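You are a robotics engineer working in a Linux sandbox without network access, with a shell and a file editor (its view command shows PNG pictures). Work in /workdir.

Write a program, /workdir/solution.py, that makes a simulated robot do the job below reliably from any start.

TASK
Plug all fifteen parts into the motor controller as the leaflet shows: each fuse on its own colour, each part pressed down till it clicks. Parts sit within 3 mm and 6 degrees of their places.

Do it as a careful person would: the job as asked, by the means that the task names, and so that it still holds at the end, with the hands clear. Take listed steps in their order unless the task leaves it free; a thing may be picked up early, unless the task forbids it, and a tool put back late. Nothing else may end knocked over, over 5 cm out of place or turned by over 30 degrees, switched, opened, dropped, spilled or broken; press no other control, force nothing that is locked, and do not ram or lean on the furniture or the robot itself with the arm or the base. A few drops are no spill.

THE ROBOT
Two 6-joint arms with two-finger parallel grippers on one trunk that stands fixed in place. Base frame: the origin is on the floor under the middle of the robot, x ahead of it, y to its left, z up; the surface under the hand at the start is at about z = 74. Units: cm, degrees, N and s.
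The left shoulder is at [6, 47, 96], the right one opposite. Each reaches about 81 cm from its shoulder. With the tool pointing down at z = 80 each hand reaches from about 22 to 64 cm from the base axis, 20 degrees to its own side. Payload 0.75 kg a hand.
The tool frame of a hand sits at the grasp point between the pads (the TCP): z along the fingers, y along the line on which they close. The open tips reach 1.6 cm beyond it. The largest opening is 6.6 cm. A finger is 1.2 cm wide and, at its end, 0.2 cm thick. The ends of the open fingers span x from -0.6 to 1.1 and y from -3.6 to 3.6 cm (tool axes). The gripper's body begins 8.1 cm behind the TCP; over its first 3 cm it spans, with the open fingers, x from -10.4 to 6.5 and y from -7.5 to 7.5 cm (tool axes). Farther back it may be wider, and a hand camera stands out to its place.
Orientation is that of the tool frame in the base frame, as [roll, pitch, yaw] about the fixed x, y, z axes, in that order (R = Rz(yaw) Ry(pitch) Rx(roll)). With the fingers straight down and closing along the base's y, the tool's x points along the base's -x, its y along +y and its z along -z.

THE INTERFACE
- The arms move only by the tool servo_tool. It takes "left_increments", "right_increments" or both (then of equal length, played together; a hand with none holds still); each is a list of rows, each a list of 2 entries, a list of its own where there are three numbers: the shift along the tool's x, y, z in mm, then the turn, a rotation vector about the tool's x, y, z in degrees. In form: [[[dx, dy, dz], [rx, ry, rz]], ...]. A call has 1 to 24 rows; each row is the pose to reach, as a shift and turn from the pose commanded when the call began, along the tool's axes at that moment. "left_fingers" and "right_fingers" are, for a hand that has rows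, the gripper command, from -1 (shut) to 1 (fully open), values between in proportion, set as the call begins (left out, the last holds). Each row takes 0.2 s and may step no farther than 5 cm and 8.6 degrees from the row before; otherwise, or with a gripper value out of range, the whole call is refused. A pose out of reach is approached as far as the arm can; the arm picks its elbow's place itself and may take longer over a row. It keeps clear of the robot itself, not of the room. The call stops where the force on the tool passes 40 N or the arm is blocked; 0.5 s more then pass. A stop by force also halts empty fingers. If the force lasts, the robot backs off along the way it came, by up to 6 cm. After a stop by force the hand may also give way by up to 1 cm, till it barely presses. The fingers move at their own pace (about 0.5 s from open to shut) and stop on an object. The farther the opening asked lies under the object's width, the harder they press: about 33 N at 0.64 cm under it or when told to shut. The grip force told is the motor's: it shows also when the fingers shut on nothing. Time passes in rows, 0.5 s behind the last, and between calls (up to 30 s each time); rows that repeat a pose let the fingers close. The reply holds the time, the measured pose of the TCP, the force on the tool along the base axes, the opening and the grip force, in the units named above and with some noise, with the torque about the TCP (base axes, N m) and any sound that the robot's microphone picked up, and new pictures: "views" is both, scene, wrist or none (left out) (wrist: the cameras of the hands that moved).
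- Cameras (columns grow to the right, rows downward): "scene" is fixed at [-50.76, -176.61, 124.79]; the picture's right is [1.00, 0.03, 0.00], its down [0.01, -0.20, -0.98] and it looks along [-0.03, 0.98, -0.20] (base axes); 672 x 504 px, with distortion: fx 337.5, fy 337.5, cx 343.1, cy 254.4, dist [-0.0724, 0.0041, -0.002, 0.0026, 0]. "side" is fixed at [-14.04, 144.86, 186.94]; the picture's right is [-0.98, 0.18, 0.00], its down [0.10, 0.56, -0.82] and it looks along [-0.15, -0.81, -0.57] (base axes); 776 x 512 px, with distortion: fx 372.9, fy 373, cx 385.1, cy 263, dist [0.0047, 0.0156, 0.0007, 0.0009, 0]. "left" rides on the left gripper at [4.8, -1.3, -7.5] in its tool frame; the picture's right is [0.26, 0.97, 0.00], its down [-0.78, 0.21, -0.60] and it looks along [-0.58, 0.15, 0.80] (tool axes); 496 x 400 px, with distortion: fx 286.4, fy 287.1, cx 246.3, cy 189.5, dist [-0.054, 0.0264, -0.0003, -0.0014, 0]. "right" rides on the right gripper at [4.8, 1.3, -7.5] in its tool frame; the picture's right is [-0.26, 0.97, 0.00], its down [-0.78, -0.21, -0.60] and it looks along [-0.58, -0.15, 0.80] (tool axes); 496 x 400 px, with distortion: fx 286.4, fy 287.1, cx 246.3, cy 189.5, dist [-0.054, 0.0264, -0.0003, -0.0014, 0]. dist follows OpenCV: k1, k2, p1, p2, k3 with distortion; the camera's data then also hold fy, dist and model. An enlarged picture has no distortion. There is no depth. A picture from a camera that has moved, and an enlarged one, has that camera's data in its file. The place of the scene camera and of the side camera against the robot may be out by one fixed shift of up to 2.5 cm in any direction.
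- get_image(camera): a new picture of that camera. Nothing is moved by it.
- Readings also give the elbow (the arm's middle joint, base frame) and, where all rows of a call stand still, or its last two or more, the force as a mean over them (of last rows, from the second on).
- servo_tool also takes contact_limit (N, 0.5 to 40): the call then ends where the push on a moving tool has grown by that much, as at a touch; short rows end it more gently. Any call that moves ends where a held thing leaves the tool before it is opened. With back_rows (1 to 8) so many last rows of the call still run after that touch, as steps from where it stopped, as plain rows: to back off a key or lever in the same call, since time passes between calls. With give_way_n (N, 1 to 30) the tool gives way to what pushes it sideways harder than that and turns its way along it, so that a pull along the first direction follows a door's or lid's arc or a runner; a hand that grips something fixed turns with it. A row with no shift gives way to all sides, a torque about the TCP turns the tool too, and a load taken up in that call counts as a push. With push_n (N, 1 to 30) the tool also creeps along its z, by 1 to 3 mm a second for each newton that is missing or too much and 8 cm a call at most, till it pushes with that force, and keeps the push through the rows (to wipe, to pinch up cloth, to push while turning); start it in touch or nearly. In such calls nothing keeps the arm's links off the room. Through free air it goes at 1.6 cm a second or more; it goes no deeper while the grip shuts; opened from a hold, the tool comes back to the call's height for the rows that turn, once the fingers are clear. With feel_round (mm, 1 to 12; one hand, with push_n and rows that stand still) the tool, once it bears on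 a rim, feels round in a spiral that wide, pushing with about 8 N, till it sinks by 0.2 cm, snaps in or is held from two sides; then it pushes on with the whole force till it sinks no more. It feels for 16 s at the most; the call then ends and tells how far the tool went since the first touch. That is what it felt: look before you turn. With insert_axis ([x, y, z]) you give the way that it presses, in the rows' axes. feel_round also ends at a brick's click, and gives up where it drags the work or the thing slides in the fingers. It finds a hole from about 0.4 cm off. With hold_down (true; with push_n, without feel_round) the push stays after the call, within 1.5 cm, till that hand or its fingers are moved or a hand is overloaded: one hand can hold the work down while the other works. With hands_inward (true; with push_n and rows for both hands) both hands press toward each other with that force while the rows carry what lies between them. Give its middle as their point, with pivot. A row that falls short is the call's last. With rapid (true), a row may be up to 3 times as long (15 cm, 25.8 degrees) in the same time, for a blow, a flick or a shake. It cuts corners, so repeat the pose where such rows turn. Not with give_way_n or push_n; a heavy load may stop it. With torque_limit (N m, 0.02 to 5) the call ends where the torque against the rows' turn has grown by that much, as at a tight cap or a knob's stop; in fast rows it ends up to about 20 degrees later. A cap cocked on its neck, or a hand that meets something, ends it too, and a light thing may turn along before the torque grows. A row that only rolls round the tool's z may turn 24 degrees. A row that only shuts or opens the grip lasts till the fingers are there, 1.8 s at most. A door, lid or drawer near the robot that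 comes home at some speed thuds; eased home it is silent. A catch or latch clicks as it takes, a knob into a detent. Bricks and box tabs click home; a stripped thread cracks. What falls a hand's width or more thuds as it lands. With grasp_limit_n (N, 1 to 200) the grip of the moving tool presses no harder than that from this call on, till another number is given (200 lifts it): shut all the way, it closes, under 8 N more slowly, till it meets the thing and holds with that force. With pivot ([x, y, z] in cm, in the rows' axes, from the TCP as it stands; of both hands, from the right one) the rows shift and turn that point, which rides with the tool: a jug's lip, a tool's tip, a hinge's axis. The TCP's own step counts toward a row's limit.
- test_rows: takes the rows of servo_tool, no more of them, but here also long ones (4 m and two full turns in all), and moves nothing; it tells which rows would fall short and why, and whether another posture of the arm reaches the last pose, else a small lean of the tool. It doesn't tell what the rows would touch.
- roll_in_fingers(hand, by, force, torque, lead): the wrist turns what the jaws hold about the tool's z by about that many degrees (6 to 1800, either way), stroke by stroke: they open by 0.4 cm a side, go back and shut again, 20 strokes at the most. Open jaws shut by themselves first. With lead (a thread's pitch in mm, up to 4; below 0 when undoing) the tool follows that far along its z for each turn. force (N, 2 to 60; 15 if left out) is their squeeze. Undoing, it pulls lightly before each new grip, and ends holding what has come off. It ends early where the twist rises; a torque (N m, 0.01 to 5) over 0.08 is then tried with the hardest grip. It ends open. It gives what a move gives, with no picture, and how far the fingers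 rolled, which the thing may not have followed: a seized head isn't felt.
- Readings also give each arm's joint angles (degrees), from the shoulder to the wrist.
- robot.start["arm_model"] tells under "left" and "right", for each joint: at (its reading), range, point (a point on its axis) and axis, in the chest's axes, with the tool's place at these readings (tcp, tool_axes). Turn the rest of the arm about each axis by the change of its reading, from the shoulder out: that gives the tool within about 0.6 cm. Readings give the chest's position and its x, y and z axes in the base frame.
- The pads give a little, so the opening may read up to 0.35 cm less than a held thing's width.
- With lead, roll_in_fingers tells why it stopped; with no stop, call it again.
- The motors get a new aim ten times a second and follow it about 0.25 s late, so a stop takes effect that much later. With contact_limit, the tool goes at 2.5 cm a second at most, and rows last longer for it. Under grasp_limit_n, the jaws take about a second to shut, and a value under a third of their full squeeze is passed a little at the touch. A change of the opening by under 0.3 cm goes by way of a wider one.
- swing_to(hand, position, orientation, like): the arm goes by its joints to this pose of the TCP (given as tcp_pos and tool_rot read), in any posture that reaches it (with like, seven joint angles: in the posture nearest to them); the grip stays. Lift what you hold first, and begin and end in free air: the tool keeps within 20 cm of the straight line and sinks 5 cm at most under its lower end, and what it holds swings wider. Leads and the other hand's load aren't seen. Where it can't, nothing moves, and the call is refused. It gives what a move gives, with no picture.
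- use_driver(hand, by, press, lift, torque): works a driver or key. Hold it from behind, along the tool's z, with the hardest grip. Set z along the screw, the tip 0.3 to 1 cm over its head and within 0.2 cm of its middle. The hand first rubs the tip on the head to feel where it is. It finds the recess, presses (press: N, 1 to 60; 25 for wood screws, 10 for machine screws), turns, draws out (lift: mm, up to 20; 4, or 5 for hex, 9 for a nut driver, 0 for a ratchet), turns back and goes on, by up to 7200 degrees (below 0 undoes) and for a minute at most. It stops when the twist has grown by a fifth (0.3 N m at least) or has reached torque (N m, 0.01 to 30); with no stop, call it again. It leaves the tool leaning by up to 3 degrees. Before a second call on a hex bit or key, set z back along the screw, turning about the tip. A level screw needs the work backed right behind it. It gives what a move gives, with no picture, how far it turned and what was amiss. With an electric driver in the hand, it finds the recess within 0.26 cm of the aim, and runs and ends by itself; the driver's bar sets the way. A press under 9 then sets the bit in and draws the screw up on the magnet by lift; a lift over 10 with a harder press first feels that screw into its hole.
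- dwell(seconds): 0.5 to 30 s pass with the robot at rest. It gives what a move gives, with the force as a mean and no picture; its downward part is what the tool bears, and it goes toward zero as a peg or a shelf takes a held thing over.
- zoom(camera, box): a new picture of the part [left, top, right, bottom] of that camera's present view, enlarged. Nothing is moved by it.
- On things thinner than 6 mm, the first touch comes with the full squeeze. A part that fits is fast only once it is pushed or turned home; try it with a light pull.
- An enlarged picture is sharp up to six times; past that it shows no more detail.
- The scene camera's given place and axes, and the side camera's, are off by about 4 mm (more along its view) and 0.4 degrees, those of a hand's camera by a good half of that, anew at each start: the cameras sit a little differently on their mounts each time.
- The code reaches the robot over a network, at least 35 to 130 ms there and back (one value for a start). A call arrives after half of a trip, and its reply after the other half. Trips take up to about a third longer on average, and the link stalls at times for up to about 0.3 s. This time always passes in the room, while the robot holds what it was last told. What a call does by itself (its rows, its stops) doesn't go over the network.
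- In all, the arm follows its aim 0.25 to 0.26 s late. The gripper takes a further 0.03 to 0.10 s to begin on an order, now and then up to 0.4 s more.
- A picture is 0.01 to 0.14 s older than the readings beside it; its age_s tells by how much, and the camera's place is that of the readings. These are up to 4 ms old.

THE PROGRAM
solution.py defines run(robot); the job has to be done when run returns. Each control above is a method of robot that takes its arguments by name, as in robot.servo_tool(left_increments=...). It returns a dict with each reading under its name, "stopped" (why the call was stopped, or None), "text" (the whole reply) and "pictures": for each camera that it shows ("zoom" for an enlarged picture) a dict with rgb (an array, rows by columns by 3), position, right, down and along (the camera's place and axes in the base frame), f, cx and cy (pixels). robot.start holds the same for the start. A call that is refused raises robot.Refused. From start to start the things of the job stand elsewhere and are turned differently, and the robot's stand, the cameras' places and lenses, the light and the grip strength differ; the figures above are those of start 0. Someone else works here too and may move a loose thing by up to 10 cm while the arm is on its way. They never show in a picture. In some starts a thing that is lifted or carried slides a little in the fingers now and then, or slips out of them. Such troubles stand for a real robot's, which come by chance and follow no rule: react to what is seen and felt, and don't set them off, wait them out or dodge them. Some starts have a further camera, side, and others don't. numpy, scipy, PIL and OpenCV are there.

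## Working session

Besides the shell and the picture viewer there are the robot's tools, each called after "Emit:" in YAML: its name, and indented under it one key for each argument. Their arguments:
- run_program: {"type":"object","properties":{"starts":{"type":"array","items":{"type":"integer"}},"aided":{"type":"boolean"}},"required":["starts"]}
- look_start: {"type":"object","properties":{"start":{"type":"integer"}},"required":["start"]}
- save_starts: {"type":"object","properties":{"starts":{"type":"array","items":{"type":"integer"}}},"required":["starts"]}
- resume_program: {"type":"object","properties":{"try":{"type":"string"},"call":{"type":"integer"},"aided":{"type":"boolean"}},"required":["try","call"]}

Start 0 reads:
t: 0.0
left_tcp_pos: [27.7, 8.06, 108.31]
left_tool_rot: [179.2, -0.6, 179.7]
left_wrist_force: [-0.1, -0.5, -0.7]
left_wrist_torque: [-0.05, -0.03, 0.0]
left_opening: 6.59
left_grip_force: 0.0
left_joint angles: [60.8, 19.2, 0.0, 59.4, 0.1, 102.4, 60.5]
left_elbow: [13.6, 33.51, 122.41]
right_tcp_pos: [31.53, -15.89, 107.46]
right_tool_rot: [-179.3, -0.4, -179.8]
right_wrist_force: [0.6, -0.4, -0.1]
right_wrist_torque: [-0.03, -0.01, 0.04]
right_opening: 6.59
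right_grip_force: 0.1
right_joint angles: [50.7, 9.2, 0.0, 75.5, -0.1, 96.1, 50.4]
right_elbow: [12.78, -38.71, 124.69]
chest position: [-0.01, -0.0, 95.99]
chest axes: [[1.0, -0.0004, 0.0], [0.0004, 1.0, 0.0], [0.0, 0.0, 1.0]]
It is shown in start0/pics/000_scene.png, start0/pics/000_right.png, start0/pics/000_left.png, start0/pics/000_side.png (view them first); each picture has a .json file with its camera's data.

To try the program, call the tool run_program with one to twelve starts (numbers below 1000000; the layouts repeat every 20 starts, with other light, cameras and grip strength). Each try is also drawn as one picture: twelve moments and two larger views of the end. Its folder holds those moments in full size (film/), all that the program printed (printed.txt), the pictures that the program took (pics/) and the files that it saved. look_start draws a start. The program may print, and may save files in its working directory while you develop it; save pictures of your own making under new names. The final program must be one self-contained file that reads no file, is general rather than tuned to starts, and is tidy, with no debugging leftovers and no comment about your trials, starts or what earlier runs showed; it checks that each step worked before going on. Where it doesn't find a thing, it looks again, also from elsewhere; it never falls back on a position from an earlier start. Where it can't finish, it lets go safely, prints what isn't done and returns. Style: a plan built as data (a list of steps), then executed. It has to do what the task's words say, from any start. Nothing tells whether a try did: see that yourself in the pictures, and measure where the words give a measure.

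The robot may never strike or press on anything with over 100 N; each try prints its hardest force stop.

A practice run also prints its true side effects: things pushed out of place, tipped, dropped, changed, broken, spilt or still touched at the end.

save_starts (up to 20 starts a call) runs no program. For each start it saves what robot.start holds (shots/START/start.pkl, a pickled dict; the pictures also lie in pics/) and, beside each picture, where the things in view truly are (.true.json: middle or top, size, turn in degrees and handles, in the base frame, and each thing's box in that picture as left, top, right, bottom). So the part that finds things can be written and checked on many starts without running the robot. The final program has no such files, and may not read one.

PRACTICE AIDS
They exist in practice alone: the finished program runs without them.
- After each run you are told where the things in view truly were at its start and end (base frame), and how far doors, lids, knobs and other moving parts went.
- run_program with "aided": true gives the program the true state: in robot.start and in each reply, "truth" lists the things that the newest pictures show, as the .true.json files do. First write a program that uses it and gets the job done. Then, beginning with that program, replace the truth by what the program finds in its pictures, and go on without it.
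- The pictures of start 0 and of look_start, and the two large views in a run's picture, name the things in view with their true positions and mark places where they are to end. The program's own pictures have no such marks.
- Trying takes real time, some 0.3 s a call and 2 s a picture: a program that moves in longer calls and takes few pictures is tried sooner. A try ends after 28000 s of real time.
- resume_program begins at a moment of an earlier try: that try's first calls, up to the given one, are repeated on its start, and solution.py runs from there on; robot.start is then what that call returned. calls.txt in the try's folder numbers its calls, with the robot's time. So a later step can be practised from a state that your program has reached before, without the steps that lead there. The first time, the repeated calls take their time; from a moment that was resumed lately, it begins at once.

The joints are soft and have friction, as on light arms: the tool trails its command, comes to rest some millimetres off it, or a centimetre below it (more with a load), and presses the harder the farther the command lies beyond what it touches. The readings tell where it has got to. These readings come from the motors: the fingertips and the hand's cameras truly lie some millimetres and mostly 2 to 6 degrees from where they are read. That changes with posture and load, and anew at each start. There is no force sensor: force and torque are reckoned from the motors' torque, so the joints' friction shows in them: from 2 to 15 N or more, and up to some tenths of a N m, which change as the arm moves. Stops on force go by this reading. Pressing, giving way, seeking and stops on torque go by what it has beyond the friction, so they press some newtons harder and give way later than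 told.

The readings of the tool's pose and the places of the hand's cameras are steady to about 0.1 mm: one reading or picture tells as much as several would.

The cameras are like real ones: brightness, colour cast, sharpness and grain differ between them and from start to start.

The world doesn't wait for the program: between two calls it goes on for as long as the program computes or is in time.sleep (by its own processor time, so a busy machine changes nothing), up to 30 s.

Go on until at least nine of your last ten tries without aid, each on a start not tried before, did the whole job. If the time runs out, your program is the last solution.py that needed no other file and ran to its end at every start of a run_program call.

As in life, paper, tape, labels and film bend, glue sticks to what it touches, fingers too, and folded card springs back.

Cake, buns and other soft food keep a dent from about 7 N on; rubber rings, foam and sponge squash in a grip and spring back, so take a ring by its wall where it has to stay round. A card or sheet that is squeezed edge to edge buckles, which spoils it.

```bash
cd /workdir; ls -laR . | head -50; nproc; free -g; python3 -c "import cv2, numpy, scipy; print(cv2.__version__, numpy.__version__, scipy.__version__)"; for f in start0/pics/*.json; do echo $f; cat $f; echo; done
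```

```text
.:
total 16
drwxr-xr-x  4 agent agent 4096 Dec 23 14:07 .
drwxr-xr-x 22 root  root  4096 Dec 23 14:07 ..
drwxr-xr-x  2 agent agent 4096 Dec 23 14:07 pics
drwxr-xr-x  3 agent agent 4096 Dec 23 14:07 start0

./pics:
total 8
drwxr-xr-x 2 agent agent 4096 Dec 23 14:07 .
drwxr-xr-x 4 agent agent 4096 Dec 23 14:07 ..

./start0:
total 12
drwxr-xr-x 3 agent agent 4096 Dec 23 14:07 .
drwxr-xr-x 4 agent agent 4096 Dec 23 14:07 ..
drwxr-xr-x 2 agent agent 4096 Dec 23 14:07 pics

./start0/pics:
total 1560
drwxr-xr-x 2 agent agent   4096 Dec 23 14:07 .
drwxr-xr-x 3 agent agent   4096 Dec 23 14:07 ..
-rw-r--r-- 1 agent agent    269 Jan  1  1970 000_left.json
-rw-r--r-- 1 agent agent 268011 Jan  1  1970 000_left.png
-rw-r--r-- 1 agent agent    277 Jan  1  1970 000_right.json
-rw-r--r-- 1 agent agent 327996 Jan  1  1970 000_right.png
-rw-r--r-- 1 agent agent    276 Jan  1  1970 000_scene.json
-rw-r--r-- 1 agent agent 433471 Jan  1  1970 000_scene.png
-rw-r--r-- 1 agent agent    274 Jan  1  1970 000_side.json
-rw-r--r-- 1 agent agent 533709 Jan  1  1970 000_side.png
2
               total        used        free      shared  buff/cache   available
Mem:               3           0           3           0           0           3
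Swap:              0           0           0
4.12.0 2.3.5 1.16.1
start0/pics/000_left.json
{"position": [22.99, 6.7, 115.84], "right": [-0.2504, 0.968, 0.0153], "down": [0.7829, 0.1932, 0.5914], "along": [0.5695, 0.16, -0.8062], "f": 286.4, "cx": 246.3, "cy": 189.5, "fy": 287.1, "dist": [-0.054, 0.0264, -0.0003, -0.0014, 0], "model": "radial", "age_s": 0.12}
start0/pics/000_right.json
{"position": [26.84, -14.41, 114.87], "right": [0.2543, 0.967, -0.0145], "down": [0.7807, -0.1965, 0.5932], "along": [0.5708, -0.1622, -0.8049], "f": 286.4, "cx": 246.3, "cy": 189.5, "fy": 287.1, "dist": [-0.054, 0.0264, -0.0003, -0.0014, 0], "model": "radial", "age_s": 0.099}
start0/pics/000_scene.json
{"position": [-50.76, -176.61, 124.79], "right": [0.9994, 0.0344, 0.0], "down": [0.0068, -0.1982, -0.9801], "along": [-0.0337, 0.9796, -0.1984], "f": 337.5, "cx": 343.1, "cy": 254.4, "fy": 337.5, "dist": [-0.0724, 0.0041, -0.002, 0.0026, 0], "model": "radial", "age_s": 0.122}
start0/pics/000_side.json
{"position": [-14.04, 144.86, 186.94], "right": [-0.9835, 0.1807, 0.0], "down": [0.1038, 0.565, -0.8185], "along": [-0.1479, -0.8051, -0.5745], "f": 372.9, "cx": 385.1, "cy": 263.0, "fy": 373.0, "dist": [0.0047, 0.0156, 0.0007, 0.0009, 0], "model": "radial", "age_s": 0.119}
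```

View /workdir/start0/pics/000_scene.png

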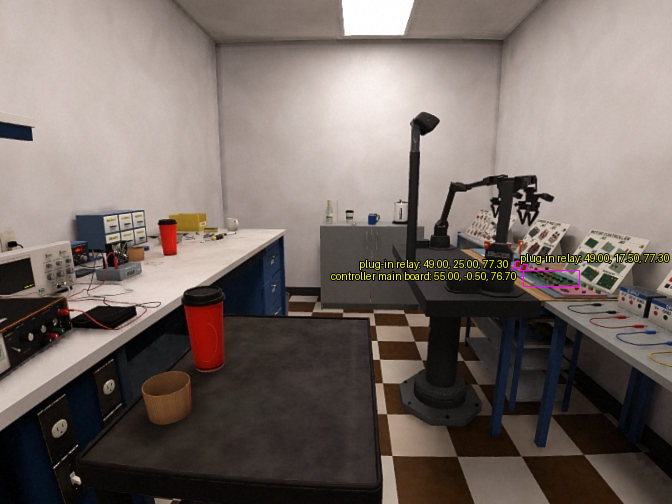

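View /workdir/start0/pics/000_right.png

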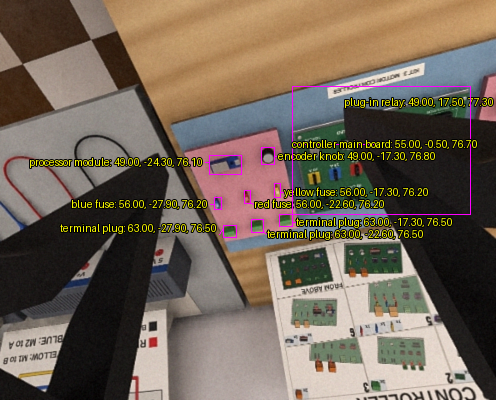

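View /workdir/start0/pics/000_left.png

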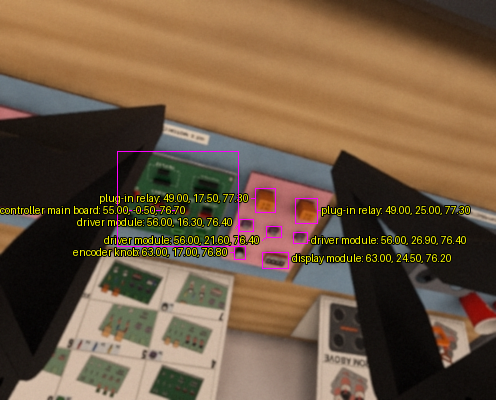

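View /workdir/start0/pics/000_side.png

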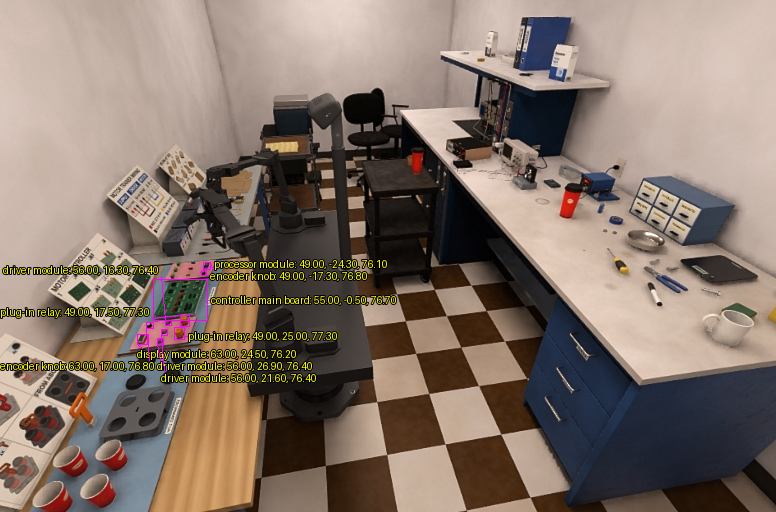

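Emit:
save_starts:
  starts: [0,1,2,3,4,5,6,7,8,9,10,11,12,13,14,15,16,17,18,19]

```text
shots/0: start.pkl, pics/000_scene.true.json, pics/000_right.true.json, pics/000_left.true.json, pics/000_side.true.json
shots/1: start.pkl, pics/000_scene.true.json, pics/000_right.true.json, pics/000_left.true.json, pics/000_side.true.json
shots/2: start.pkl, pics/000_scene.true.json, pics/000_right.true.json, pics/000_left.true.json, pics/000_side.true.json
shots/3: start.pkl, pics/000_scene.true.json, pics/000_right.true.json, pics/000_left.true.json, pics/000_side.true.json
shots/4: start.pkl, pics/000_scene.true.json, pics/000_right.true.json, pics/000_left.true.json, pics/000_side.true.json
shots/5: start.pkl, pics/000_scene.true.json, pics/000_right.true.json, pics/000_left.true.json, pics/000_side.true.json
shots/6: start.pkl, pics/000_scene.true.json, pics/000_right.true.json, pics/000_left.true.json, pics/000_side.true.json
shots/7: start.pkl, pics/000_scene.true.json, pics/000_right.true.json, pics/000_left.true.json, pics/000_side.true.json
shots/8: start.pkl, pics/000_scene.true.json, pics/000_right.true.json, pics/000_left.true.json, pics/000_side.true.json
shots/9: start.pkl, pics/000_scene.true.json, pics/000_right.true.json, pics/000_left.true.json, pics/000_side.true.json
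shots/10: start.pkl, pics/000_scene.true.json, pics/000_right.true.json, pics/000_left.true.json, pics/000_side.true.json
shots/11: start.pkl, pics/000_scene.true.json, pics/000_right.true.json, pics/000_left.true.json, pics/000_side.true.json
shots/12: start.pkl, pics/000_scene.true.json, pics/000_right.true.json, pics/000_left.true.json, pics/000_side.true.json
shots/13: start.pkl, pics/000_scene.true.json, pics/000_right.true.json, pics/000_left.true.json, pics/000_side.true.json
shots/14: start.pkl, pics/000_scene.true.json, pics/000_right.true.json, pics/000_left.true.json, pics/000_side.true.json
shots/15: start.pkl, pics/000_scene.true.json, pics/000_right.true.json, pics/000_left.true.json, pics/000_side.true.json
shots/16: start.pkl, pics/000_scene.true.json, pics/000_right.true.json, pics/000_left.true.json, pics/000_side.true.json
shots/17: start.pkl, pics/000_scene.true.json, pics/000_right.true.json, pics/000_left.true.json, pics/000_side.true.json
shots/18: start.pkl, pics/000_scene.true.json, pics/000_right.true.json, pics/000_left.true.json, pics/000_side.true.json
shots/19: start.pkl, pics/000_scene.true.json, pics/000_right.true.json, pics/000_left.true.json, pics/000_side.true.json
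```

```bash
cd /workdir; ls shots/0 shots/0/pics; cat shots/0/pics/000_right.true.json; echo; cat shots/0/pics/000_left.true.json; echo; python3 -c "
import pickle
d=pickle.load(open('shots/0/start.pkl','rb'))
for k,v in d.items():
    if k=='pictures':
        for c,p in v.items(): print(c,{a:(b if a!='rgb' else b.shape) for a,b in p.items()})
    else: print(k,repr(v))
"
```

```text
shots/0:
pics
start.pkl

shots/0/pics:
000_left.json
000_left.png
000_left.true.json
000_right.json
000_right.png
000_right.true.json
000_scene.json
000_scene.png
000_scene.true.json
000_side.json
000_side.png
000_side.true.json
{"time_s": 0.0, "things": [{"name": "processor module", "centre": [49.0, -24.3, 76.1], "size": [4.9, 2.2, 1.8], "yaw": -90.0, "tilt": 0, "foot_top_z": [75.2, 77.0], "box": [209, 155, 241, 174]}, {"name": "display module", "centre": [63.0, 24.5, 76.2], "size": [4.6, 2.6, 2.0], "yaw": -90.0, "tilt": 0, "foot_top_z": [75.2, 77.2]}, {"name": "driver module", "centre": [56.0, 26.9, 76.4], "size": [2.1, 1.6, 2.2], "yaw": -90.0, "tilt": 0, "foot_top_z": [75.2, 77.5]}, {"name": "driver module", "centre": [56.0, 21.6, 76.4], "size": [2.1, 1.6, 2.2], "yaw": -90.0, "tilt": 0, "foot_top_z": [75.2, 77.5]}, {"name": "driver module", "centre": [56.0, 16.3, 76.4], "size": [2.1, 1.6, 2.2], "yaw": -90.0, "tilt": 0, "foot_top_z": [75.2, 77.5]}, {"name": "terminal plug", "centre": [63.0, -17.3, 76.5], "size": [2.1, 1.2, 2.4], "yaw": -90.0, "tilt": 0, "foot_top_z": [75.2, 77.7], "box": [279, 214, 292, 226]}, {"name": "terminal plug", "centre": [63.0, -22.6, 76.5], "size": [2.1, 1.2, 2.4], "yaw": -90.0, "tilt": 0, "foot_top_z": [75.2, 77.7], "box": [251, 219, 263, 232]}, {"name": "terminal plug", "centre": [63.0, -27.9, 76.5], "size": [2.1, 1.2, 2.4], "yaw": -90.0, "tilt": 0, "foot_top_z":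 [75.2, 77.7], "box": [223, 225, 236, 237]}, {"name": "plug-in relay", "centre": [49.0, 25.0, 77.3], "size": [2.7, 2.1, 4.2], "yaw": -90.0, "tilt": 0, "foot_top_z": [75.2, 79.4]}, {"name": "plug-in relay", "centre": [49.0, 17.5, 77.3], "size": [2.7, 2.1, 4.2], "yaw": -90.0, "tilt": 0, "foot_top_z": [75.2, 79.4], "box": [497, 88, 512, 112]}, {"name": "red fuse", "centre": [56.0, -22.6, 76.2], "size": [0.5, 1.9, 2.0], "yaw": -90.0, "tilt": 0, "foot_top_z": [75.2, 77.2], "box": [244, 190, 250, 203]}, {"name": "blue fuse", "centre": [56.0, -27.9, 76.2], "size": [0.5, 1.9, 2.0], "yaw": -90.0, "tilt": 0, "foot_top_z": [75.2, 77.2], "box": [214, 197, 221, 209]}, {"name": "yellow fuse", "centre": [56.0, -17.3, 76.2], "size": [0.5, 1.9, 2.0], "yaw": -90.0, "tilt": 0, "foot_top_z": [75.2, 77.2], "box": [274, 183, 280, 197]}, {"name": "encoder knob", "centre": [63.0, 17.0, 76.8], "size": [2.0, 2.0, 1.6], "yaw": -90.0, "tilt": 0, "foot_top_z": [76.0, 77.6]}, {"name": "encoder knob", "centre": [49.0, -17.3, 76.8], "size": [2.0, 2.0, 1.6], "yaw": -90.0, "tilt": 0, "foot_top_z": [76.0, 77.6], "box": [261, 147, 274, 164]}, {"name": "controller main board", "centre": [55.0, -0.5, 76.7], "size": [25.0, 17.0, 3.4], "yaw": -90.0, "tilt": 0, "foot_top_z": [75.0, 78.4], "box": [292, 86, 470, 214]}]}
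{"time_s": 0.0, "things": [{"name": "processor module", "centre": [49.0, -24.3, 76.1], "size": [4.9, 2.2, 1.8], "yaw": -90.0, "tilt": 0, "foot_top_z": [75.2, 77.0]}, {"name": "display module", "centre": [63.0, 24.5, 76.2], "size": [4.6, 2.6, 2.0], "yaw": -90.0, "tilt": 0, "foot_top_z": [75.2, 77.2], "box": [262, 252, 288, 268]}, {"name": "driver module", "centre": [56.0, 26.9, 76.4], "size": [2.1, 1.6, 2.2], "yaw": -90.0, "tilt": 0, "foot_top_z": [75.2, 77.5], "box": [293, 232, 307, 243]}, {"name": "driver module", "centre": [56.0, 21.6, 76.4], "size": [2.1, 1.6, 2.2], "yaw": -90.0, "tilt": 0, "foot_top_z": [75.2, 77.5], "box": [266, 226, 281, 237]}, {"name": "driver module", "centre": [56.0, 16.3, 76.4], "size": [2.1, 1.6, 2.2], "yaw": -90.0, "tilt": 0, "foot_top_z": [75.2, 77.5], "box": [239, 219, 253, 231]}, {"name": "terminal plug", "centre": [63.0, -17.3, 76.5], "size": [2.1, 1.2, 2.4], "yaw": -90.0, "tilt": 0, "foot_top_z": [75.2, 77.7]}, {"name": "terminal plug", "centre": [63.0, -22.6, 76.5], "size": [2.1, 1.2, 2.4], "yaw": -90.0, "tilt": 0, "foot_top_z": [75.2, 77.7]}, {"name": "terminal plug", "centre": [63.0, -27.9, 76.5], "size": [2.1, 1.2, 2.4], "yaw": -90.0, "tilt": 0, "foot_top_z": [75.2, 77.7]}, {"name": "plug-in relay", "centre": [49.0, 25.0, 77.3], "size": [2.7, 2.1, 4.2], "yaw": -90.0, "tilt": 0, "foot_top_z": [75.2, 79.4], "box": [295, 198, 317, 223]}, {"name": "plug-in relay", "centre": [49.0, 17.5, 77.3], "size": [2.7, 2.1, 4.2], "yaw": -90.0, "tilt": 0, "foot_top_z": [75.2, 79.4], "box": [255, 188, 275, 212]}, {"name": "red fuse", "centre": [56.0, -22.6, 76.2], "size": [0.5, 1.9, 2.0], "yaw": -90.0, "tilt": 0, "foot_top_z": [75.2, 77.2]}, {"name": "blue fuse", "centre": [56.0, -27.9, 76.2], "size": [0.5, 1.9, 2.0], "yaw": -90.0, "tilt": 0, "foot_top_z":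 [75.2, 77.2]}, {"name": "yellow fuse", "centre": [56.0, -17.3, 76.2], "size": [0.5, 1.9, 2.0], "yaw": -90.0, "tilt": 0, "foot_top_z": [75.2, 77.2]}, {"name": "encoder knob", "centre": [63.0, 17.0, 76.8], "size": [2.0, 2.0, 1.6], "yaw": -90.0, "tilt": 0, "foot_top_z": [76.0, 77.6], "box": [234, 246, 245, 259]}, {"name": "encoder knob", "centre": [49.0, -17.3, 76.8], "size": [2.0, 2.0, 1.6], "yaw": -90.0, "tilt": 0, "foot_top_z": [76.0, 77.6]}, {"name": "controller main board", "centre": [55.0, -0.5, 76.7], "size": [25.0, 17.0, 3.4], "yaw": -90.0, "tilt": 0, "foot_top_z": [75.0, 78.4], "box": [117, 151, 238, 246]}]}
stopped None
text 't: 0.0\nleft_tcp_pos: [27.7, 8.06, 108.31]\nleft_tool_rot: [179.2, -0.6, 179.7]\nleft_wrist_force: [-0.1, -0.5, -0.7]\nleft_wrist_torque: [-0.05, -0.03, 0.0]\nleft_opening: 6.59\nleft_grip_force: 0.0\nleft_joint angles: [60.8, 19.2, 0.0, 59.4, 0.1, 102.4, 60.5]\nleft_elbow: [13.6, 33.51, 122.41]\nright_tcp_pos: [31.53, -15.89, 107.46]\nright_tool_rot: [-179.3, -0.4, -179.8]\nright_wrist_force: [0.6, -0.4, -0.1]\nright_wrist_torque: [-0.03, -0.01, 0.04]\nright_opening: 6.59\nright_grip_force: 0.1\nright_joint angles: [50.7, 9.2, 0.0, 75.5, -0.1, 96.1, 50.4]\nright_elbow: [12.78, -38.71, 124.69]\nchest position: [-0.01, -0.0, 95.99]\nchest axes: [[1.0, -0.0004, 0.0], [0.0004, 1.0, 0.0], [0.0, 0.0, 1.0]]'
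t 0.0
left_tcp_pos [27.7, 8.06, 108.31]
left_tool_rot [179.2, -0.6, 179.7]
left_wrist_force [-0.1, -0.5, -0.7]
left_wrist_torque [-0.05, -0.03, 0.0]
left_opening 6.59
left_grip_force 0.0
left_joint angles [60.8, 19.2, 0.0, 59.4, 0.1, 102.4, 60.5]
left_elbow [13.6, 33.51, 122.41]
right_tcp_pos [31.53, -15.89, 107.46]
right_tool_rot [-179.3, -0.4, -179.8]
right_wrist_force [0.6, -0.4, -0.1]
right_wrist_torque [-0.03, -0.01, 0.04]
right_opening 6.59
right_grip_force 0.1
right_joint angles [50.7, 9.2, 0.0, 75.5, -0.1, 96.1, 50.4]
right_elbow [12.78, -38.71, 124.69]
chest position [-0.01, -0.0, 95.99]
chest axes [[1.0, -0.0004, 0.0], [0.0004, 1.0, 0.0], [0.0, 0.0, 1.0]]
scene {'position': array([ -50.76, -176.61,  124.79]), 'right': array([0.9994, 0.0344, 0.    ]), 'down': array([ 0.0068, -0.1982, -0.9801]), 'along': array([-0.0337,  0.9796, -0.1984]), 'f': 337.5, 'cx': 343.1, 'cy': 254.4, 'fy': 337.5, 'dist': array([-0.0724,  0.0041, -0.002 ,  0.0026,  0.    ]), 'model': 'radial', 'age_s': 0.122, 'rgb': (504, 672, 3)}
right {'position': array([ 26.84, -14.41, 114.87]), 'right': array([ 0.2543,  0.967 , -0.0145]), 'down': array([ 0.7807, -0.1965,  0.5932]), 'along': array([ 0.5708, -0.1622, -0.8049]), 'f': 286.4, 'cx': 246.3, 'cy': 189.5, 'fy': 287.1, 'dist': array([-0.054 ,  0.0264, -0.0003, -0.0014,  0.    ]), 'model': 'radial', 'age_s': 0.099, 'rgb': (400, 496, 3)}
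left {'position': array([ 22.99,   6.7 , 115.84]), 'right': array([-0.2504,  0.968 ,  0.0153]), 'down': array([0.7829, 0.1932, 0.5914]), 'along': array([ 0.5695,  0.16  , -0.8062]), 'f': 286.4, 'cx': 246.3, 'cy': 189.5, 'fy': 287.1, 'dist': array([-0.054 ,  0.0264, -0.0003, -0.0014,  0.    ]), 'model': 'radial', 'age_s': 0.12, 'rgb': (400, 496, 3)}
side {'position': array([-14.04, 144.86, 186.94]), 'right': array([-0.9835,  0.1807,  0.    ]), 'down': array([ 0.1038,  0.565 , -0.8185]), 'along': array([-0.1479, -0.8051, -0.5745]), 'f': 372.9, 'cx': 385.1, 'cy': 263.0, 'fy': 373.0, 'dist': array([0.0047, 0.0156, 0.0007, 0.0009, 0.    ]), 'model': 'radial', 'age_s': 0.119, 'rgb': (512, 776, 3)}
arm_model {'left': {'at': [60.81, 19.2, 0.0, 59.43, 0.14, 102.39, 60.54], 'range': [[-175.0, 175.0], [-104.0, 70.0], [0.0, 0.0], [2.0, 178.0], [-175.0, 175.0], [-105.0, 126.0], [-175.0, 175.0]], 'point': [[6.0, 47.0, -4.8], [6.0, 47.0, 0.0], [6.0, 47.0, 0.0], [13.55, 33.48, 26.37], [23.12, 16.36, 30.32], [27.9, 7.8, 32.29], [27.78, 7.95, 21.82]], 'axis': [[0.0, 0.0, -1.0], [0.873, 0.4877, 0.0], [0.0, 0.0, 0.0], [0.873, 0.4877, 0.0], [-0.4781, 0.8559, -0.1972], [0.8733, 0.4872, -0.0024], [0.0107, -0.0143, 0.9998]], 'slides': [False, False, False, False, False, False, False], 'tcp': [27.69, 8.09, 12.32], 'tool_axes': [[-0.9999, 0.0044, 0.01], [0.0045, 0.9999, 0.0142], [-0.0099, 0.0143, -0.9998]]}, 'right': {'at': [50.66, 9.22, 0.0, 75.48, -0.05, 96.13, 50.43], 'range': [[-175.0, 175.0], [-104.0, 70.0], [0.0, 0.0], [2.0, 178.0], [-175.0, 175.0], [-105.0, 126.0], [-175.0, 175.0]], 'point': [[6.0, -47.0, -4.81], [6.0, -47.0, 0.0], [6.0, -47.0, 0.0], [12.77, -38.74, 28.66], [25.4, -23.33, 30.51], [31.71, -15.63, 31.43], [31.62, -15.76, 20.96]], 'axis': [[0.0, 0.0, 1.0], [-0.7734, 0.6339, 0.0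], [0.0, 0.0, 0.0], [-0.7734, 0.6339, 0.0], [0.6312, 0.7701, 0.0924], [-0.7734, 0.634, -0.0009], [-0.0085, -0.0117, -0.9999]], 'slides': [False, False, False, False, False, False, False], 'tcp': [31.55, -15.87, 11.46], 'tool_axes': [[-1.0, -0.0031, 0.0077], [-0.0031, 0.9999, -0.0117], [-0.0077, -0.0117, -0.9999]]}}
```

```bash
cd /workdir; python3 -c "
import json,glob,pickle
for s in range(20):
    T={}
    for f in glob.glob(f'shots/{s}/pics/*.true.json'):
        j=json.load(open(f))
        j=j if isinstance(j,list) else j.get('things',j)
        for t in j:
            T[json.dumps({k:v for k,v in t.items() if k!='box'})]=1
    d=pickle.load(open(f'shots/{s}/start.pkl','rb'))
    print('---',s,d['left_tcp_pos'],d['right_tcp_pos'],d['chest position'])
    if s<6:
      for k in sorted(T): print(k)
"
```

```text
--- 0 [27.7, 8.06, 108.31] [31.53, -15.89, 107.46] [-0.01, -0.0, 95.99]
{"name": "blue fuse", "centre": [56.0, -27.9, 76.2], "size": [0.5, 1.9, 2.0], "yaw": -90.0, "tilt": 0, "foot_top_z": [75.2, 77.2]}
{"name": "controller main board", "centre": [55.0, -0.5, 76.7], "size": [25.0, 17.0, 3.4], "yaw": -90.0, "tilt": 0, "foot_top_z": [75.0, 78.4]}
{"name": "display module", "centre": [63.0, 24.5, 76.2], "size": [4.6, 2.6, 2.0], "yaw": -90.0, "tilt": 0, "foot_top_z": [75.2, 77.2]}
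{"name": "driver module", "centre": [56.0, 16.3, 76.4], "size": [2.1, 1.6, 2.2], "yaw": -90.0, "tilt": 0, "foot_top_z": [75.2, 77.5]}
{"name": "driver module", "centre": [56.0, 21.6, 76.4], "size": [2.1, 1.6, 2.2], "yaw": -90.0, "tilt": 0, "foot_top_z": [75.2, 77.5]}
{"name": "driver module", "centre": [56.0, 26.9, 76.4], "size": [2.1, 1.6, 2.2], "yaw": -90.0, "tilt": 0, "foot_top_z": [75.2, 77.5]}
{"name": "encoder knob", "centre": [49.0, -17.3, 76.8], "size": [2.0, 2.0, 1.6], "yaw": -90.0, "tilt": 0, "foot_top_z": [76.0, 77.6]}
{"name": "encoder knob", "centre": [63.0, 17.0, 76.8], "size": [2.0, 2.0, 1.6], "yaw": -90.0, "tilt": 0, "foot_top_z": [76.0, 77.6]}
{"name": "plug-in relay", "centre": [49.0, 17.5, 77.3], "size": [2.7, 2.1, 4.2], "yaw": -90.0, "tilt": 0, "foot_top_z": [75.2, 79.4]}
{"name": "plug-in relay", "centre": [49.0, 25.0, 77.3], "size": [2.7, 2.1, 4.2], "yaw": -90.0, "tilt": 0, "foot_top_z": [75.2, 79.4]}
{"name": "processor module", "centre": [49.0, -24.3, 76.1], "size": [4.9, 2.2, 1.8], "yaw": -90.0, "tilt": 0, "foot_top_z": [75.2, 77.0]}
{"name": "red fuse", "centre": [56.0, -22.6, 76.2], "size": [0.5, 1.9, 2.0], "yaw": -90.0, "tilt": 0, "foot_top_z": [75.2, 77.2]}
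{"name": "terminal plug", "centre": [63.0, -17.3, 76.5], "size": [2.1, 1.2, 2.4], "yaw": -90.0, "tilt": 0, "foot_top_z": [75.2, 77.7]}
{"name": "terminal plug", "centre": [63.0, -22.6, 76.5], "size": [2.1, 1.2, 2.4], "yaw": -90.0, "tilt": 0, "foot_top_z": [75.2, 77.7]}
{"name": "terminal plug", "centre": [63.0, -27.9, 76.5], "size": [2.1, 1.2, 2.4], "yaw": -90.0, "tilt": 0, "foot_top_z": [75.2, 77.7]}
{"name": "yellow fuse", "centre": [56.0, -17.3, 76.2], "size": [0.5, 1.9, 2.0], "yaw": -90.0, "tilt": 0, "foot_top_z": [75.2, 77.2]}
--- 1 [34.35, 69.55, 102.63] [30.41, -73.74, 102.05] [0.0, 0.0, 95.99]
{"name": "carrier handle", "centre": [66.5, 59.5, 81.1], "size": [7.2, 0.7, 11.8], "yaw": -90.0, "tilt": 0, "foot_top_z": [75.2, 87.0]}
{"name": "cup carrier", "centre": [52.5, 59.5, 76.9], "size": [16.4, 16.4, 3.7], "yaw": -90.0, "tilt": 0, "foot_top_z": [75.0, 78.7]}
{"name": "cup practice board", "centre": [56.0, 61.0, 75.5], "size": [59.0, 30.0, 3.0], "yaw": -90.0, "tilt": 0, "foot_top_z": [74.0, 77.0]}
{"name": "display module", "centre": [63.0, 24.5, 76.2], "size": [4.6, 2.6, 2.0], "yaw": -90.0, "tilt": 0, "foot_top_z": [75.2, 77.2]}
{"name": "encoder knob", "centre": [49.0, -17.3, 76.8], "size": [2.0, 2.0, 1.6], "yaw": -90.0, "tilt": 0, "foot_top_z": [76.0, 77.6]}
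{"name": "encoder knob", "centre": [63.0, 17.0, 76.8], "size": [2.0, 2.0, 1.6], "yaw": -90.0, "tilt": 0, "foot_top_z": [76.0, 77.6]}
{"name": "plug-in relay", "centre": [49.0, 17.5, 77.3], "size": [2.7, 2.1, 4.2], "yaw": -90.0, "tilt": 0, "foot_top_z": [75.2, 79.4]}
{"name": "plug-in relay", "centre": [49.0, 25.0, 77.3], "size": [2.7, 2.1, 4.2], "yaw": -90.0, "tilt": 0, "foot_top_z": [75.2, 79.4]}
{"name": "processor module", "centre": [49.0, -24.3, 76.1], "size": [4.9, 2.2, 1.8], "yaw": -90.0, "tilt": 0, "foot_top_z": [75.2, 77.0]}
{"name": "red patch lead", "centre": [44.8, -58.8, 74.3], "corners": [[40.7, -61.9, 74.2], [51.9, -63.3, 74.6], [51.9, -54.3, 74.6], [40.7, -55.7, 74.2]], "top_z": 74.6}
{"name": "red patch plug", "centre": [54.9, -54.3, 74.6], "size": [1.2, 1.2, 6.1], "yaw": -90.0, "tilt": 90, "foot_top_z": [74.0, 75.2]}
{"name": "red patch plug", "centre": [54.9, -63.3, 74.6], "size": [1.2, 1.2, 6.1], "yaw": -90.0, "tilt": 90, "foot_top_z": [74.0, 75.2]}
{"name": "small black lid", "centre": [47.5, 44.7, 75.8], "size": [6.2, 6.2, 1.5], "yaw": -90.0, "tilt": 0, "foot_top_z": [75.0, 76.5]}
{"name": "terminal plug", "centre": [63.0, -17.3, 76.5], "size": [2.1, 1.2, 2.4], "yaw": -90.0, "tilt": 0, "foot_top_z": [75.2, 77.7]}
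{"name": "terminal plug", "centre": [63.0, -22.6, 76.5], "size": [2.1, 1.2, 2.4], "yaw": -90.0, "tilt": 0, "foot_top_z": [75.2, 77.7]}
{"name": "terminal plug", "centre": [63.0, -27.9, 76.5], "size": [2.1, 1.2, 2.4], "yaw": -90.0, "tilt": 0, "foot_top_z": [75.2, 77.7]}
--- 2 [42.4, 75.99, 99.48] [35.09, -22.66, 107.68] [-0.01, 0.02, 96.0]
{"name": "blue fuse", "centre": [56.0, -27.9, 76.2], "size": [0.5, 1.9, 2.0], "yaw": -90.0, "tilt": 0, "foot_top_z": [75.2, 77.2]}
{"name": "carrier handle", "centre": [66.5, 59.5, 81.1], "size": [7.2, 0.7, 11.8], "yaw": -90.0, "tilt": 0, "foot_top_z": [75.2, 87.0]}
{"name": "cup carrier", "centre": [52.5, 59.5, 76.9], "size": [16.4, 16.4, 3.7], "yaw": -90.0, "tilt": 0, "foot_top_z": [75.0, 78.7]}
{"name": "cup practice board", "centre": [56.0, 61.0, 75.5], "size": [59.0, 30.0, 3.0], "yaw": -90.0, "tilt": 0, "foot_top_z": [74.0, 77.0]}
{"name": "display module", "centre": [63.0, 24.5, 76.2], "size": [4.6, 2.6, 2.0], "yaw": -90.0, "tilt": 0, "foot_top_z": [75.2, 77.2]}
{"name": "encoder knob", "centre": [49.0, -17.3, 76.8], "size": [2.0, 2.0, 1.6], "yaw": -90.0, "tilt": 0, "foot_top_z": [76.0, 77.6]}
{"name": "encoder knob", "centre": [63.0, 17.0, 76.8], "size": [2.0, 2.0, 1.6], "yaw": -90.0, "tilt": 0, "foot_top_z": [76.0, 77.6]}
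{"name": "plug-in relay", "centre": [49.0, 17.5, 77.3], "size": [2.7, 2.1, 4.2], "yaw": -90.0, "tilt": 0, "foot_top_z": [75.2, 79.4]}
{"name": "plug-in relay", "centre": [49.0, 25.0, 77.3], "size": [2.7, 2.1, 4.2], "yaw": -90.0, "tilt": 0, "foot_top_z": [75.2, 79.4]}
{"name": "processor module", "centre": [49.0, -24.3, 76.1], "size": [4.9, 2.2, 1.8], "yaw": -90.0, "tilt": 0, "foot_top_z": [75.2, 77.0]}
{"name": "red fuse", "centre": [56.0, -22.6, 76.2], "size": [0.5, 1.9, 2.0], "yaw": -90.0, "tilt": 0, "foot_top_z": [75.2, 77.2]}
{"name": "small black lid", "centre": [47.5, 44.7, 75.8], "size": [6.2, 6.2, 1.5], "yaw": -90.0, "tilt": 0, "foot_top_z": [75.0, 76.5]}
{"name": "terminal plug", "centre": [63.0, -17.3, 76.5], "size": [2.1, 1.2, 2.4], "yaw": -90.0, "tilt": 0, "foot_top_z": [75.2, 77.7]}
{"name": "terminal plug", "centre": [63.0, -22.6, 76.5], "size": [2.1, 1.2, 2.4], "yaw": -90.0, "tilt": 0, "foot_top_z": [75.2, 77.7]}
{"name": "terminal plug", "centre": [63.0, -27.9, 76.5], "size": [2.1, 1.2, 2.4], "yaw": -90.0, "tilt": 0, "foot_top_z": [75.2, 77.7]}
{"name": "yellow fuse", "centre": [56.0, -17.3, 76.2], "size": [0.5, 1.9, 2.0], "yaw": -90.0, "tilt": 0, "foot_top_z": [75.2, 77.2]}
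--- 3 [34.09, 8.96, 102.63] [31.27, -16.36, 105.0] [-0.0, 0.02, 96.0]
{"name": "blue fuse", "centre": [56.0, -27.9, 76.2], "size": [0.5, 1.9, 2.0], "yaw": -90.0, "tilt": 0, "foot_top_z": [75.2, 77.2]}
{"name": "controller main board", "centre": [55.0, -0.5, 76.7], "size": [25.0, 17.0, 3.4], "yaw": -90.0, "tilt": 0, "foot_top_z": [75.0, 78.4]}
{"name": "display module", "centre": [63.0, 24.5, 76.2], "size": [4.6, 2.6, 2.0], "yaw": -90.0, "tilt": 0, "foot_top_z": [75.2, 77.2]}
{"name": "driver module", "centre": [56.0, 16.3, 76.4], "size": [2.1, 1.6, 2.2], "yaw": -90.0, "tilt": 0, "foot_top_z": [75.2, 77.5]}
{"name": "driver module", "centre": [56.0, 21.6, 76.4], "size": [2.1, 1.6, 2.2], "yaw": -90.0, "tilt": 0, "foot_top_z": [75.2, 77.5]}
{"name": "driver module", "centre": [56.0, 26.9, 76.4], "size": [2.1, 1.6, 2.2], "yaw": -90.0, "tilt": 0, "foot_top_z": [75.2, 77.5]}
{"name": "encoder knob", "centre": [49.0, -17.3, 76.8], "size": [2.0, 2.0, 1.6], "yaw": -90.0, "tilt": 0, "foot_top_z": [76.0, 77.6]}
{"name": "encoder knob", "centre": [63.0, 17.0, 76.8], "size": [2.0, 2.0, 1.6], "yaw": -90.0, "tilt": 0, "foot_top_z": [76.0, 77.6]}
{"name": "plug-in relay", "centre": [49.0, 17.5, 77.3], "size": [2.7, 2.1, 4.2], "yaw": -90.0, "tilt": 0, "foot_top_z": [75.2, 79.4]}
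{"name": "plug-in relay", "centre": [49.0, 25.0, 77.3], "size": [2.7, 2.1, 4.2], "yaw": -90.0, "tilt": 0, "foot_top_z": [75.2, 79.4]}
{"name": "processor module", "centre": [49.0, -24.3, 76.1], "size": [4.9, 2.2, 1.8], "yaw": -90.0, "tilt": 0, "foot_top_z": [75.2, 77.0]}
{"name": "red fuse", "centre": [56.0, -22.6, 76.2], "size": [0.5, 1.9, 2.0], "yaw": -90.0, "tilt": 0, "foot_top_z": [75.2, 77.2]}
{"name": "terminal plug", "centre": [63.0, -17.3, 76.5], "size": [2.1, 1.2, 2.4], "yaw": -90.0, "tilt": 0, "foot_top_z": [75.2, 77.7]}
{"name": "terminal plug", "centre": [63.0, -22.6, 76.5], "size": [2.1, 1.2, 2.4], "yaw": -90.0, "tilt": 0, "foot_top_z": [75.2, 77.7]}
{"name": "terminal plug", "centre": [63.0, -27.9, 76.5], "size": [2.1, 1.2, 2.4], "yaw": -90.0, "tilt": 0, "foot_top_z": [75.2, 77.7]}
{"name": "yellow fuse", "centre": [56.0, -17.3, 76.2], "size": [0.5, 1.9, 2.0], "yaw": -90.0, "tilt": 0, "foot_top_z": [75.2, 77.2]}
--- 4 [39.23, 13.95, 96.23] [36.95, -19.35, 101.86] [-0.01, -0.01, 96.0]
{"name": "blue fuse", "centre": [56.0, -27.9, 76.2], "size": [0.5, 1.9, 2.0], "yaw": -90.0, "tilt": 0, "foot_top_z": [75.2, 77.2]}
{"name": "controller main board", "centre": [55.0, -0.5, 76.7], "size": [25.0, 17.0, 3.4], "yaw": -90.0, "tilt": 0, "foot_top_z": [75.0, 78.4]}
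{"name": "display module", "centre": [63.0, 24.5, 76.2], "size": [4.6, 2.6, 2.0], "yaw": -90.0, "tilt": 0, "foot_top_z": [75.2, 77.2]}
{"name": "driver module", "centre": [56.0, 16.3, 76.4], "size": [2.1, 1.6, 2.2], "yaw": -90.0, "tilt": 0, "foot_top_z": [75.2, 77.5]}
{"name": "driver module", "centre": [56.0, 21.6, 76.4], "size": [2.1, 1.6, 2.2], "yaw": -90.0, "tilt": 0, "foot_top_z": [75.2, 77.5]}
{"name": "driver module", "centre": [56.0, 26.9, 76.4], "size": [2.1, 1.6, 2.2], "yaw": -90.0, "tilt": 0, "foot_top_z": [75.2, 77.5]}
{"name": "encoder knob", "centre": [49.0, -17.3, 76.8], "size": [2.0, 2.0, 1.6], "yaw": -90.0, "tilt": 0, "foot_top_z": [76.0, 77.6]}
{"name": "encoder knob", "centre": [63.0, 17.0, 76.8], "size": [2.0, 2.0, 1.6], "yaw": -90.0, "tilt": 0, "foot_top_z": [76.0, 77.6]}
{"name": "plug-in relay", "centre": [49.0, 17.5, 77.3], "size": [2.7, 2.1, 4.2], "yaw": -90.0, "tilt": 0, "foot_top_z": [75.2, 79.4]}
{"name": "plug-in relay", "centre": [49.0, 25.0, 77.3], "size": [2.7, 2.1, 4.2], "yaw": -90.0, "tilt": 0, "foot_top_z": [75.2, 79.4]}
{"name": "processor module", "centre": [49.0, -24.3, 76.1], "size": [4.9, 2.2, 1.8], "yaw": -90.0, "tilt": 0, "foot_top_z": [75.2, 77.0]}
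{"name": "red fuse", "centre": [56.0, -22.6, 76.2], "size": [0.5, 1.9, 2.0], "yaw": -90.0, "tilt": 0, "foot_top_z": [75.2, 77.2]}
{"name": "terminal plug", "centre": [63.0, -17.3, 76.5], "size": [2.1, 1.2, 2.4], "yaw": -90.0, "tilt": 0, "foot_top_z": [75.2, 77.7]}
{"name": "terminal plug", "centre": [63.0, -22.6, 76.5], "size": [2.1, 1.2, 2.4], "yaw": -90.0, "tilt": 0, "foot_top_z": [75.2, 77.7]}
{"name": "terminal plug", "centre": [63.0, -27.9, 76.5], "size": [2.1, 1.2, 2.4], "yaw": -90.0, "tilt": 0, "foot_top_z": [75.2, 77.7]}
{"name": "yellow fuse", "centre": [56.0, -17.3, 76.2], "size": [0.5, 1.9, 2.0], "yaw": -90.0, "tilt": 0, "foot_top_z": [75.2, 77.2]}
--- 5 [32.46, 13.97, 103.16] [30.51, -73.77, 105.88] [-0.0, -0.0, 96.02]
{"name": "controller kit board", "centre": [56.0, -0.5, 75.0], "size": [60.0, 30.0, 2.0], "yaw": -90.0, "tilt": 0, "foot_top_z": [74.0, 76.0]}
{"name": "controller main board", "centre": [55.0, -0.5, 76.7], "size": [25.0, 17.0, 3.4], "yaw": -90.0, "tilt": 0, "foot_top_z": [75.0, 78.4]}
{"name": "display module", "centre": [63.0, 24.5, 76.2], "size": [4.6, 2.6, 2.0], "yaw": -90.0, "tilt": 0, "foot_top_z": [75.2, 77.2]}
{"name": "driver module", "centre": [56.0, 16.3, 76.4], "size": [2.1, 1.6, 2.2], "yaw": -90.0, "tilt": 0, "foot_top_z": [75.2, 77.5]}
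{"name": "driver module", "centre": [56.0, 21.6, 76.4], "size": [2.1, 1.6, 2.2], "yaw": -90.0, "tilt": 0, "foot_top_z": [75.2, 77.5]}
{"name": "driver module", "centre": [56.0, 26.9, 76.4], "size": [2.1, 1.6, 2.2], "yaw": -90.0, "tilt": 0, "foot_top_z": [75.2, 77.5]}
{"name": "encoder knob", "centre": [63.0, 17.0, 76.8], "size": [2.0, 2.0, 1.6], "yaw": -90.0, "tilt": 0, "foot_top_z": [76.0, 77.6]}
{"name": "plug-in relay", "centre": [49.0, 17.5, 77.3], "size": [2.7, 2.1, 4.2], "yaw": -90.0, "tilt": 0, "foot_top_z": [75.2, 79.4]}
{"name": "plug-in relay", "centre": [49.0, 25.0, 77.3], "size": [2.7, 2.1, 4.2], "yaw": -90.0, "tilt": 0, "foot_top_z": [75.2, 79.4]}
{"name": "processor module", "centre": [49.0, -24.3, 76.1], "size": [4.9, 2.2, 1.8], "yaw": -90.0, "tilt": 0, "foot_top_z": [75.2, 77.0]}
{"name": "red patch lead", "centre": [44.8, -58.8, 74.3], "corners": [[40.7, -61.9, 74.2], [51.9, -63.3, 74.6], [51.9, -54.3, 74.6], [40.7, -55.7, 74.2]], "top_z": 74.6}
{"name": "red patch plug", "centre": [54.9, -54.3, 74.6], "size": [1.2, 1.2, 6.1], "yaw": -90.0, "tilt": 90, "foot_top_z": [74.0, 75.2]}
{"name": "red patch plug", "centre": [54.9, -63.3, 74.6], "size": [1.2, 1.2, 6.1], "yaw": -90.0, "tilt": 90, "foot_top_z": [74.0, 75.2]}
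{"name": "small black lid", "centre": [46.8, 35.4, 75.8], "size": [6.2, 6.2, 1.5], "yaw": -90.0, "tilt": 0, "foot_top_z": [75.0, 76.5]}
{"name": "small black lid", "centre": [47.5, 44.7, 75.8], "size": [6.2, 6.2, 1.5], "yaw": -90.0, "tilt": 0, "foot_top_z": [75.0, 76.5]}
{"name": "small black lid", "centre": [58.5, 35.6, 75.8], "size": [6.2, 6.2, 1.5], "yaw": -90.0, "tilt": 0, "foot_top_z": [75.0, 76.5]}
--- 6 [33.84, 9.76, 104.55] [30.44, -73.66, 100.59] [-0.01, 0.01, 96.0]
--- 7 [34.44, 69.61, 105.35] [36.92, -19.41, 100.75] [-0.01, -0.0, 96.01]
--- 8 [34.51, 69.59, 105.3] [30.94, -17.06, 105.74] [0.0, -0.01, 95.98]
--- 9 [28.12, 6.63, 108.41] [36.11, -20.98, 104.68] [0.0, 0.01, 96.0]
--- 10 [34.36, 69.51, 103.05] [30.41, -73.68, 100.59] [0.01, 0.01, 96.0]
--- 11 [34.46, 69.56, 104.83] [31.23, -16.59, 109.31] [0.0, 0.0, 96.01]
--- 12 [42.29, 75.87, 95.64] [35.58, -21.78, 104.33] [-0.01, 0.0, 96.02]
--- 13 [34.32, 7.89, 99.51] [36.85, -19.55, 102.54] [0.01, -0.0, 95.98]
--- 14 [28.08, 6.54, 106.65] [31.76, -15.39, 106.81] [0.0, -0.01, 95.99]
--- 15 [32.6, 13.67, 105.9] [34.88, -22.94, 103.07] [0.0, -0.01, 95.99]
--- 16 [34.2, 8.61, 103.88] [36.7, -19.83, 104.17] [-0.0, 0.01, 96.01]
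--- 17 [34.21, 8.64, 103.29] [30.79, -17.35, 107.68] [0.01, 0.01, 95.99]
--- 18 [34.21, 8.46, 99.38] [35.35, -22.12, 106.05] [0.0, -0.0, 95.98]
--- 19 [32.98, 12.65, 105.45] [31.25, -16.45, 106.93] [0.0, -0.0, 96.01]
```

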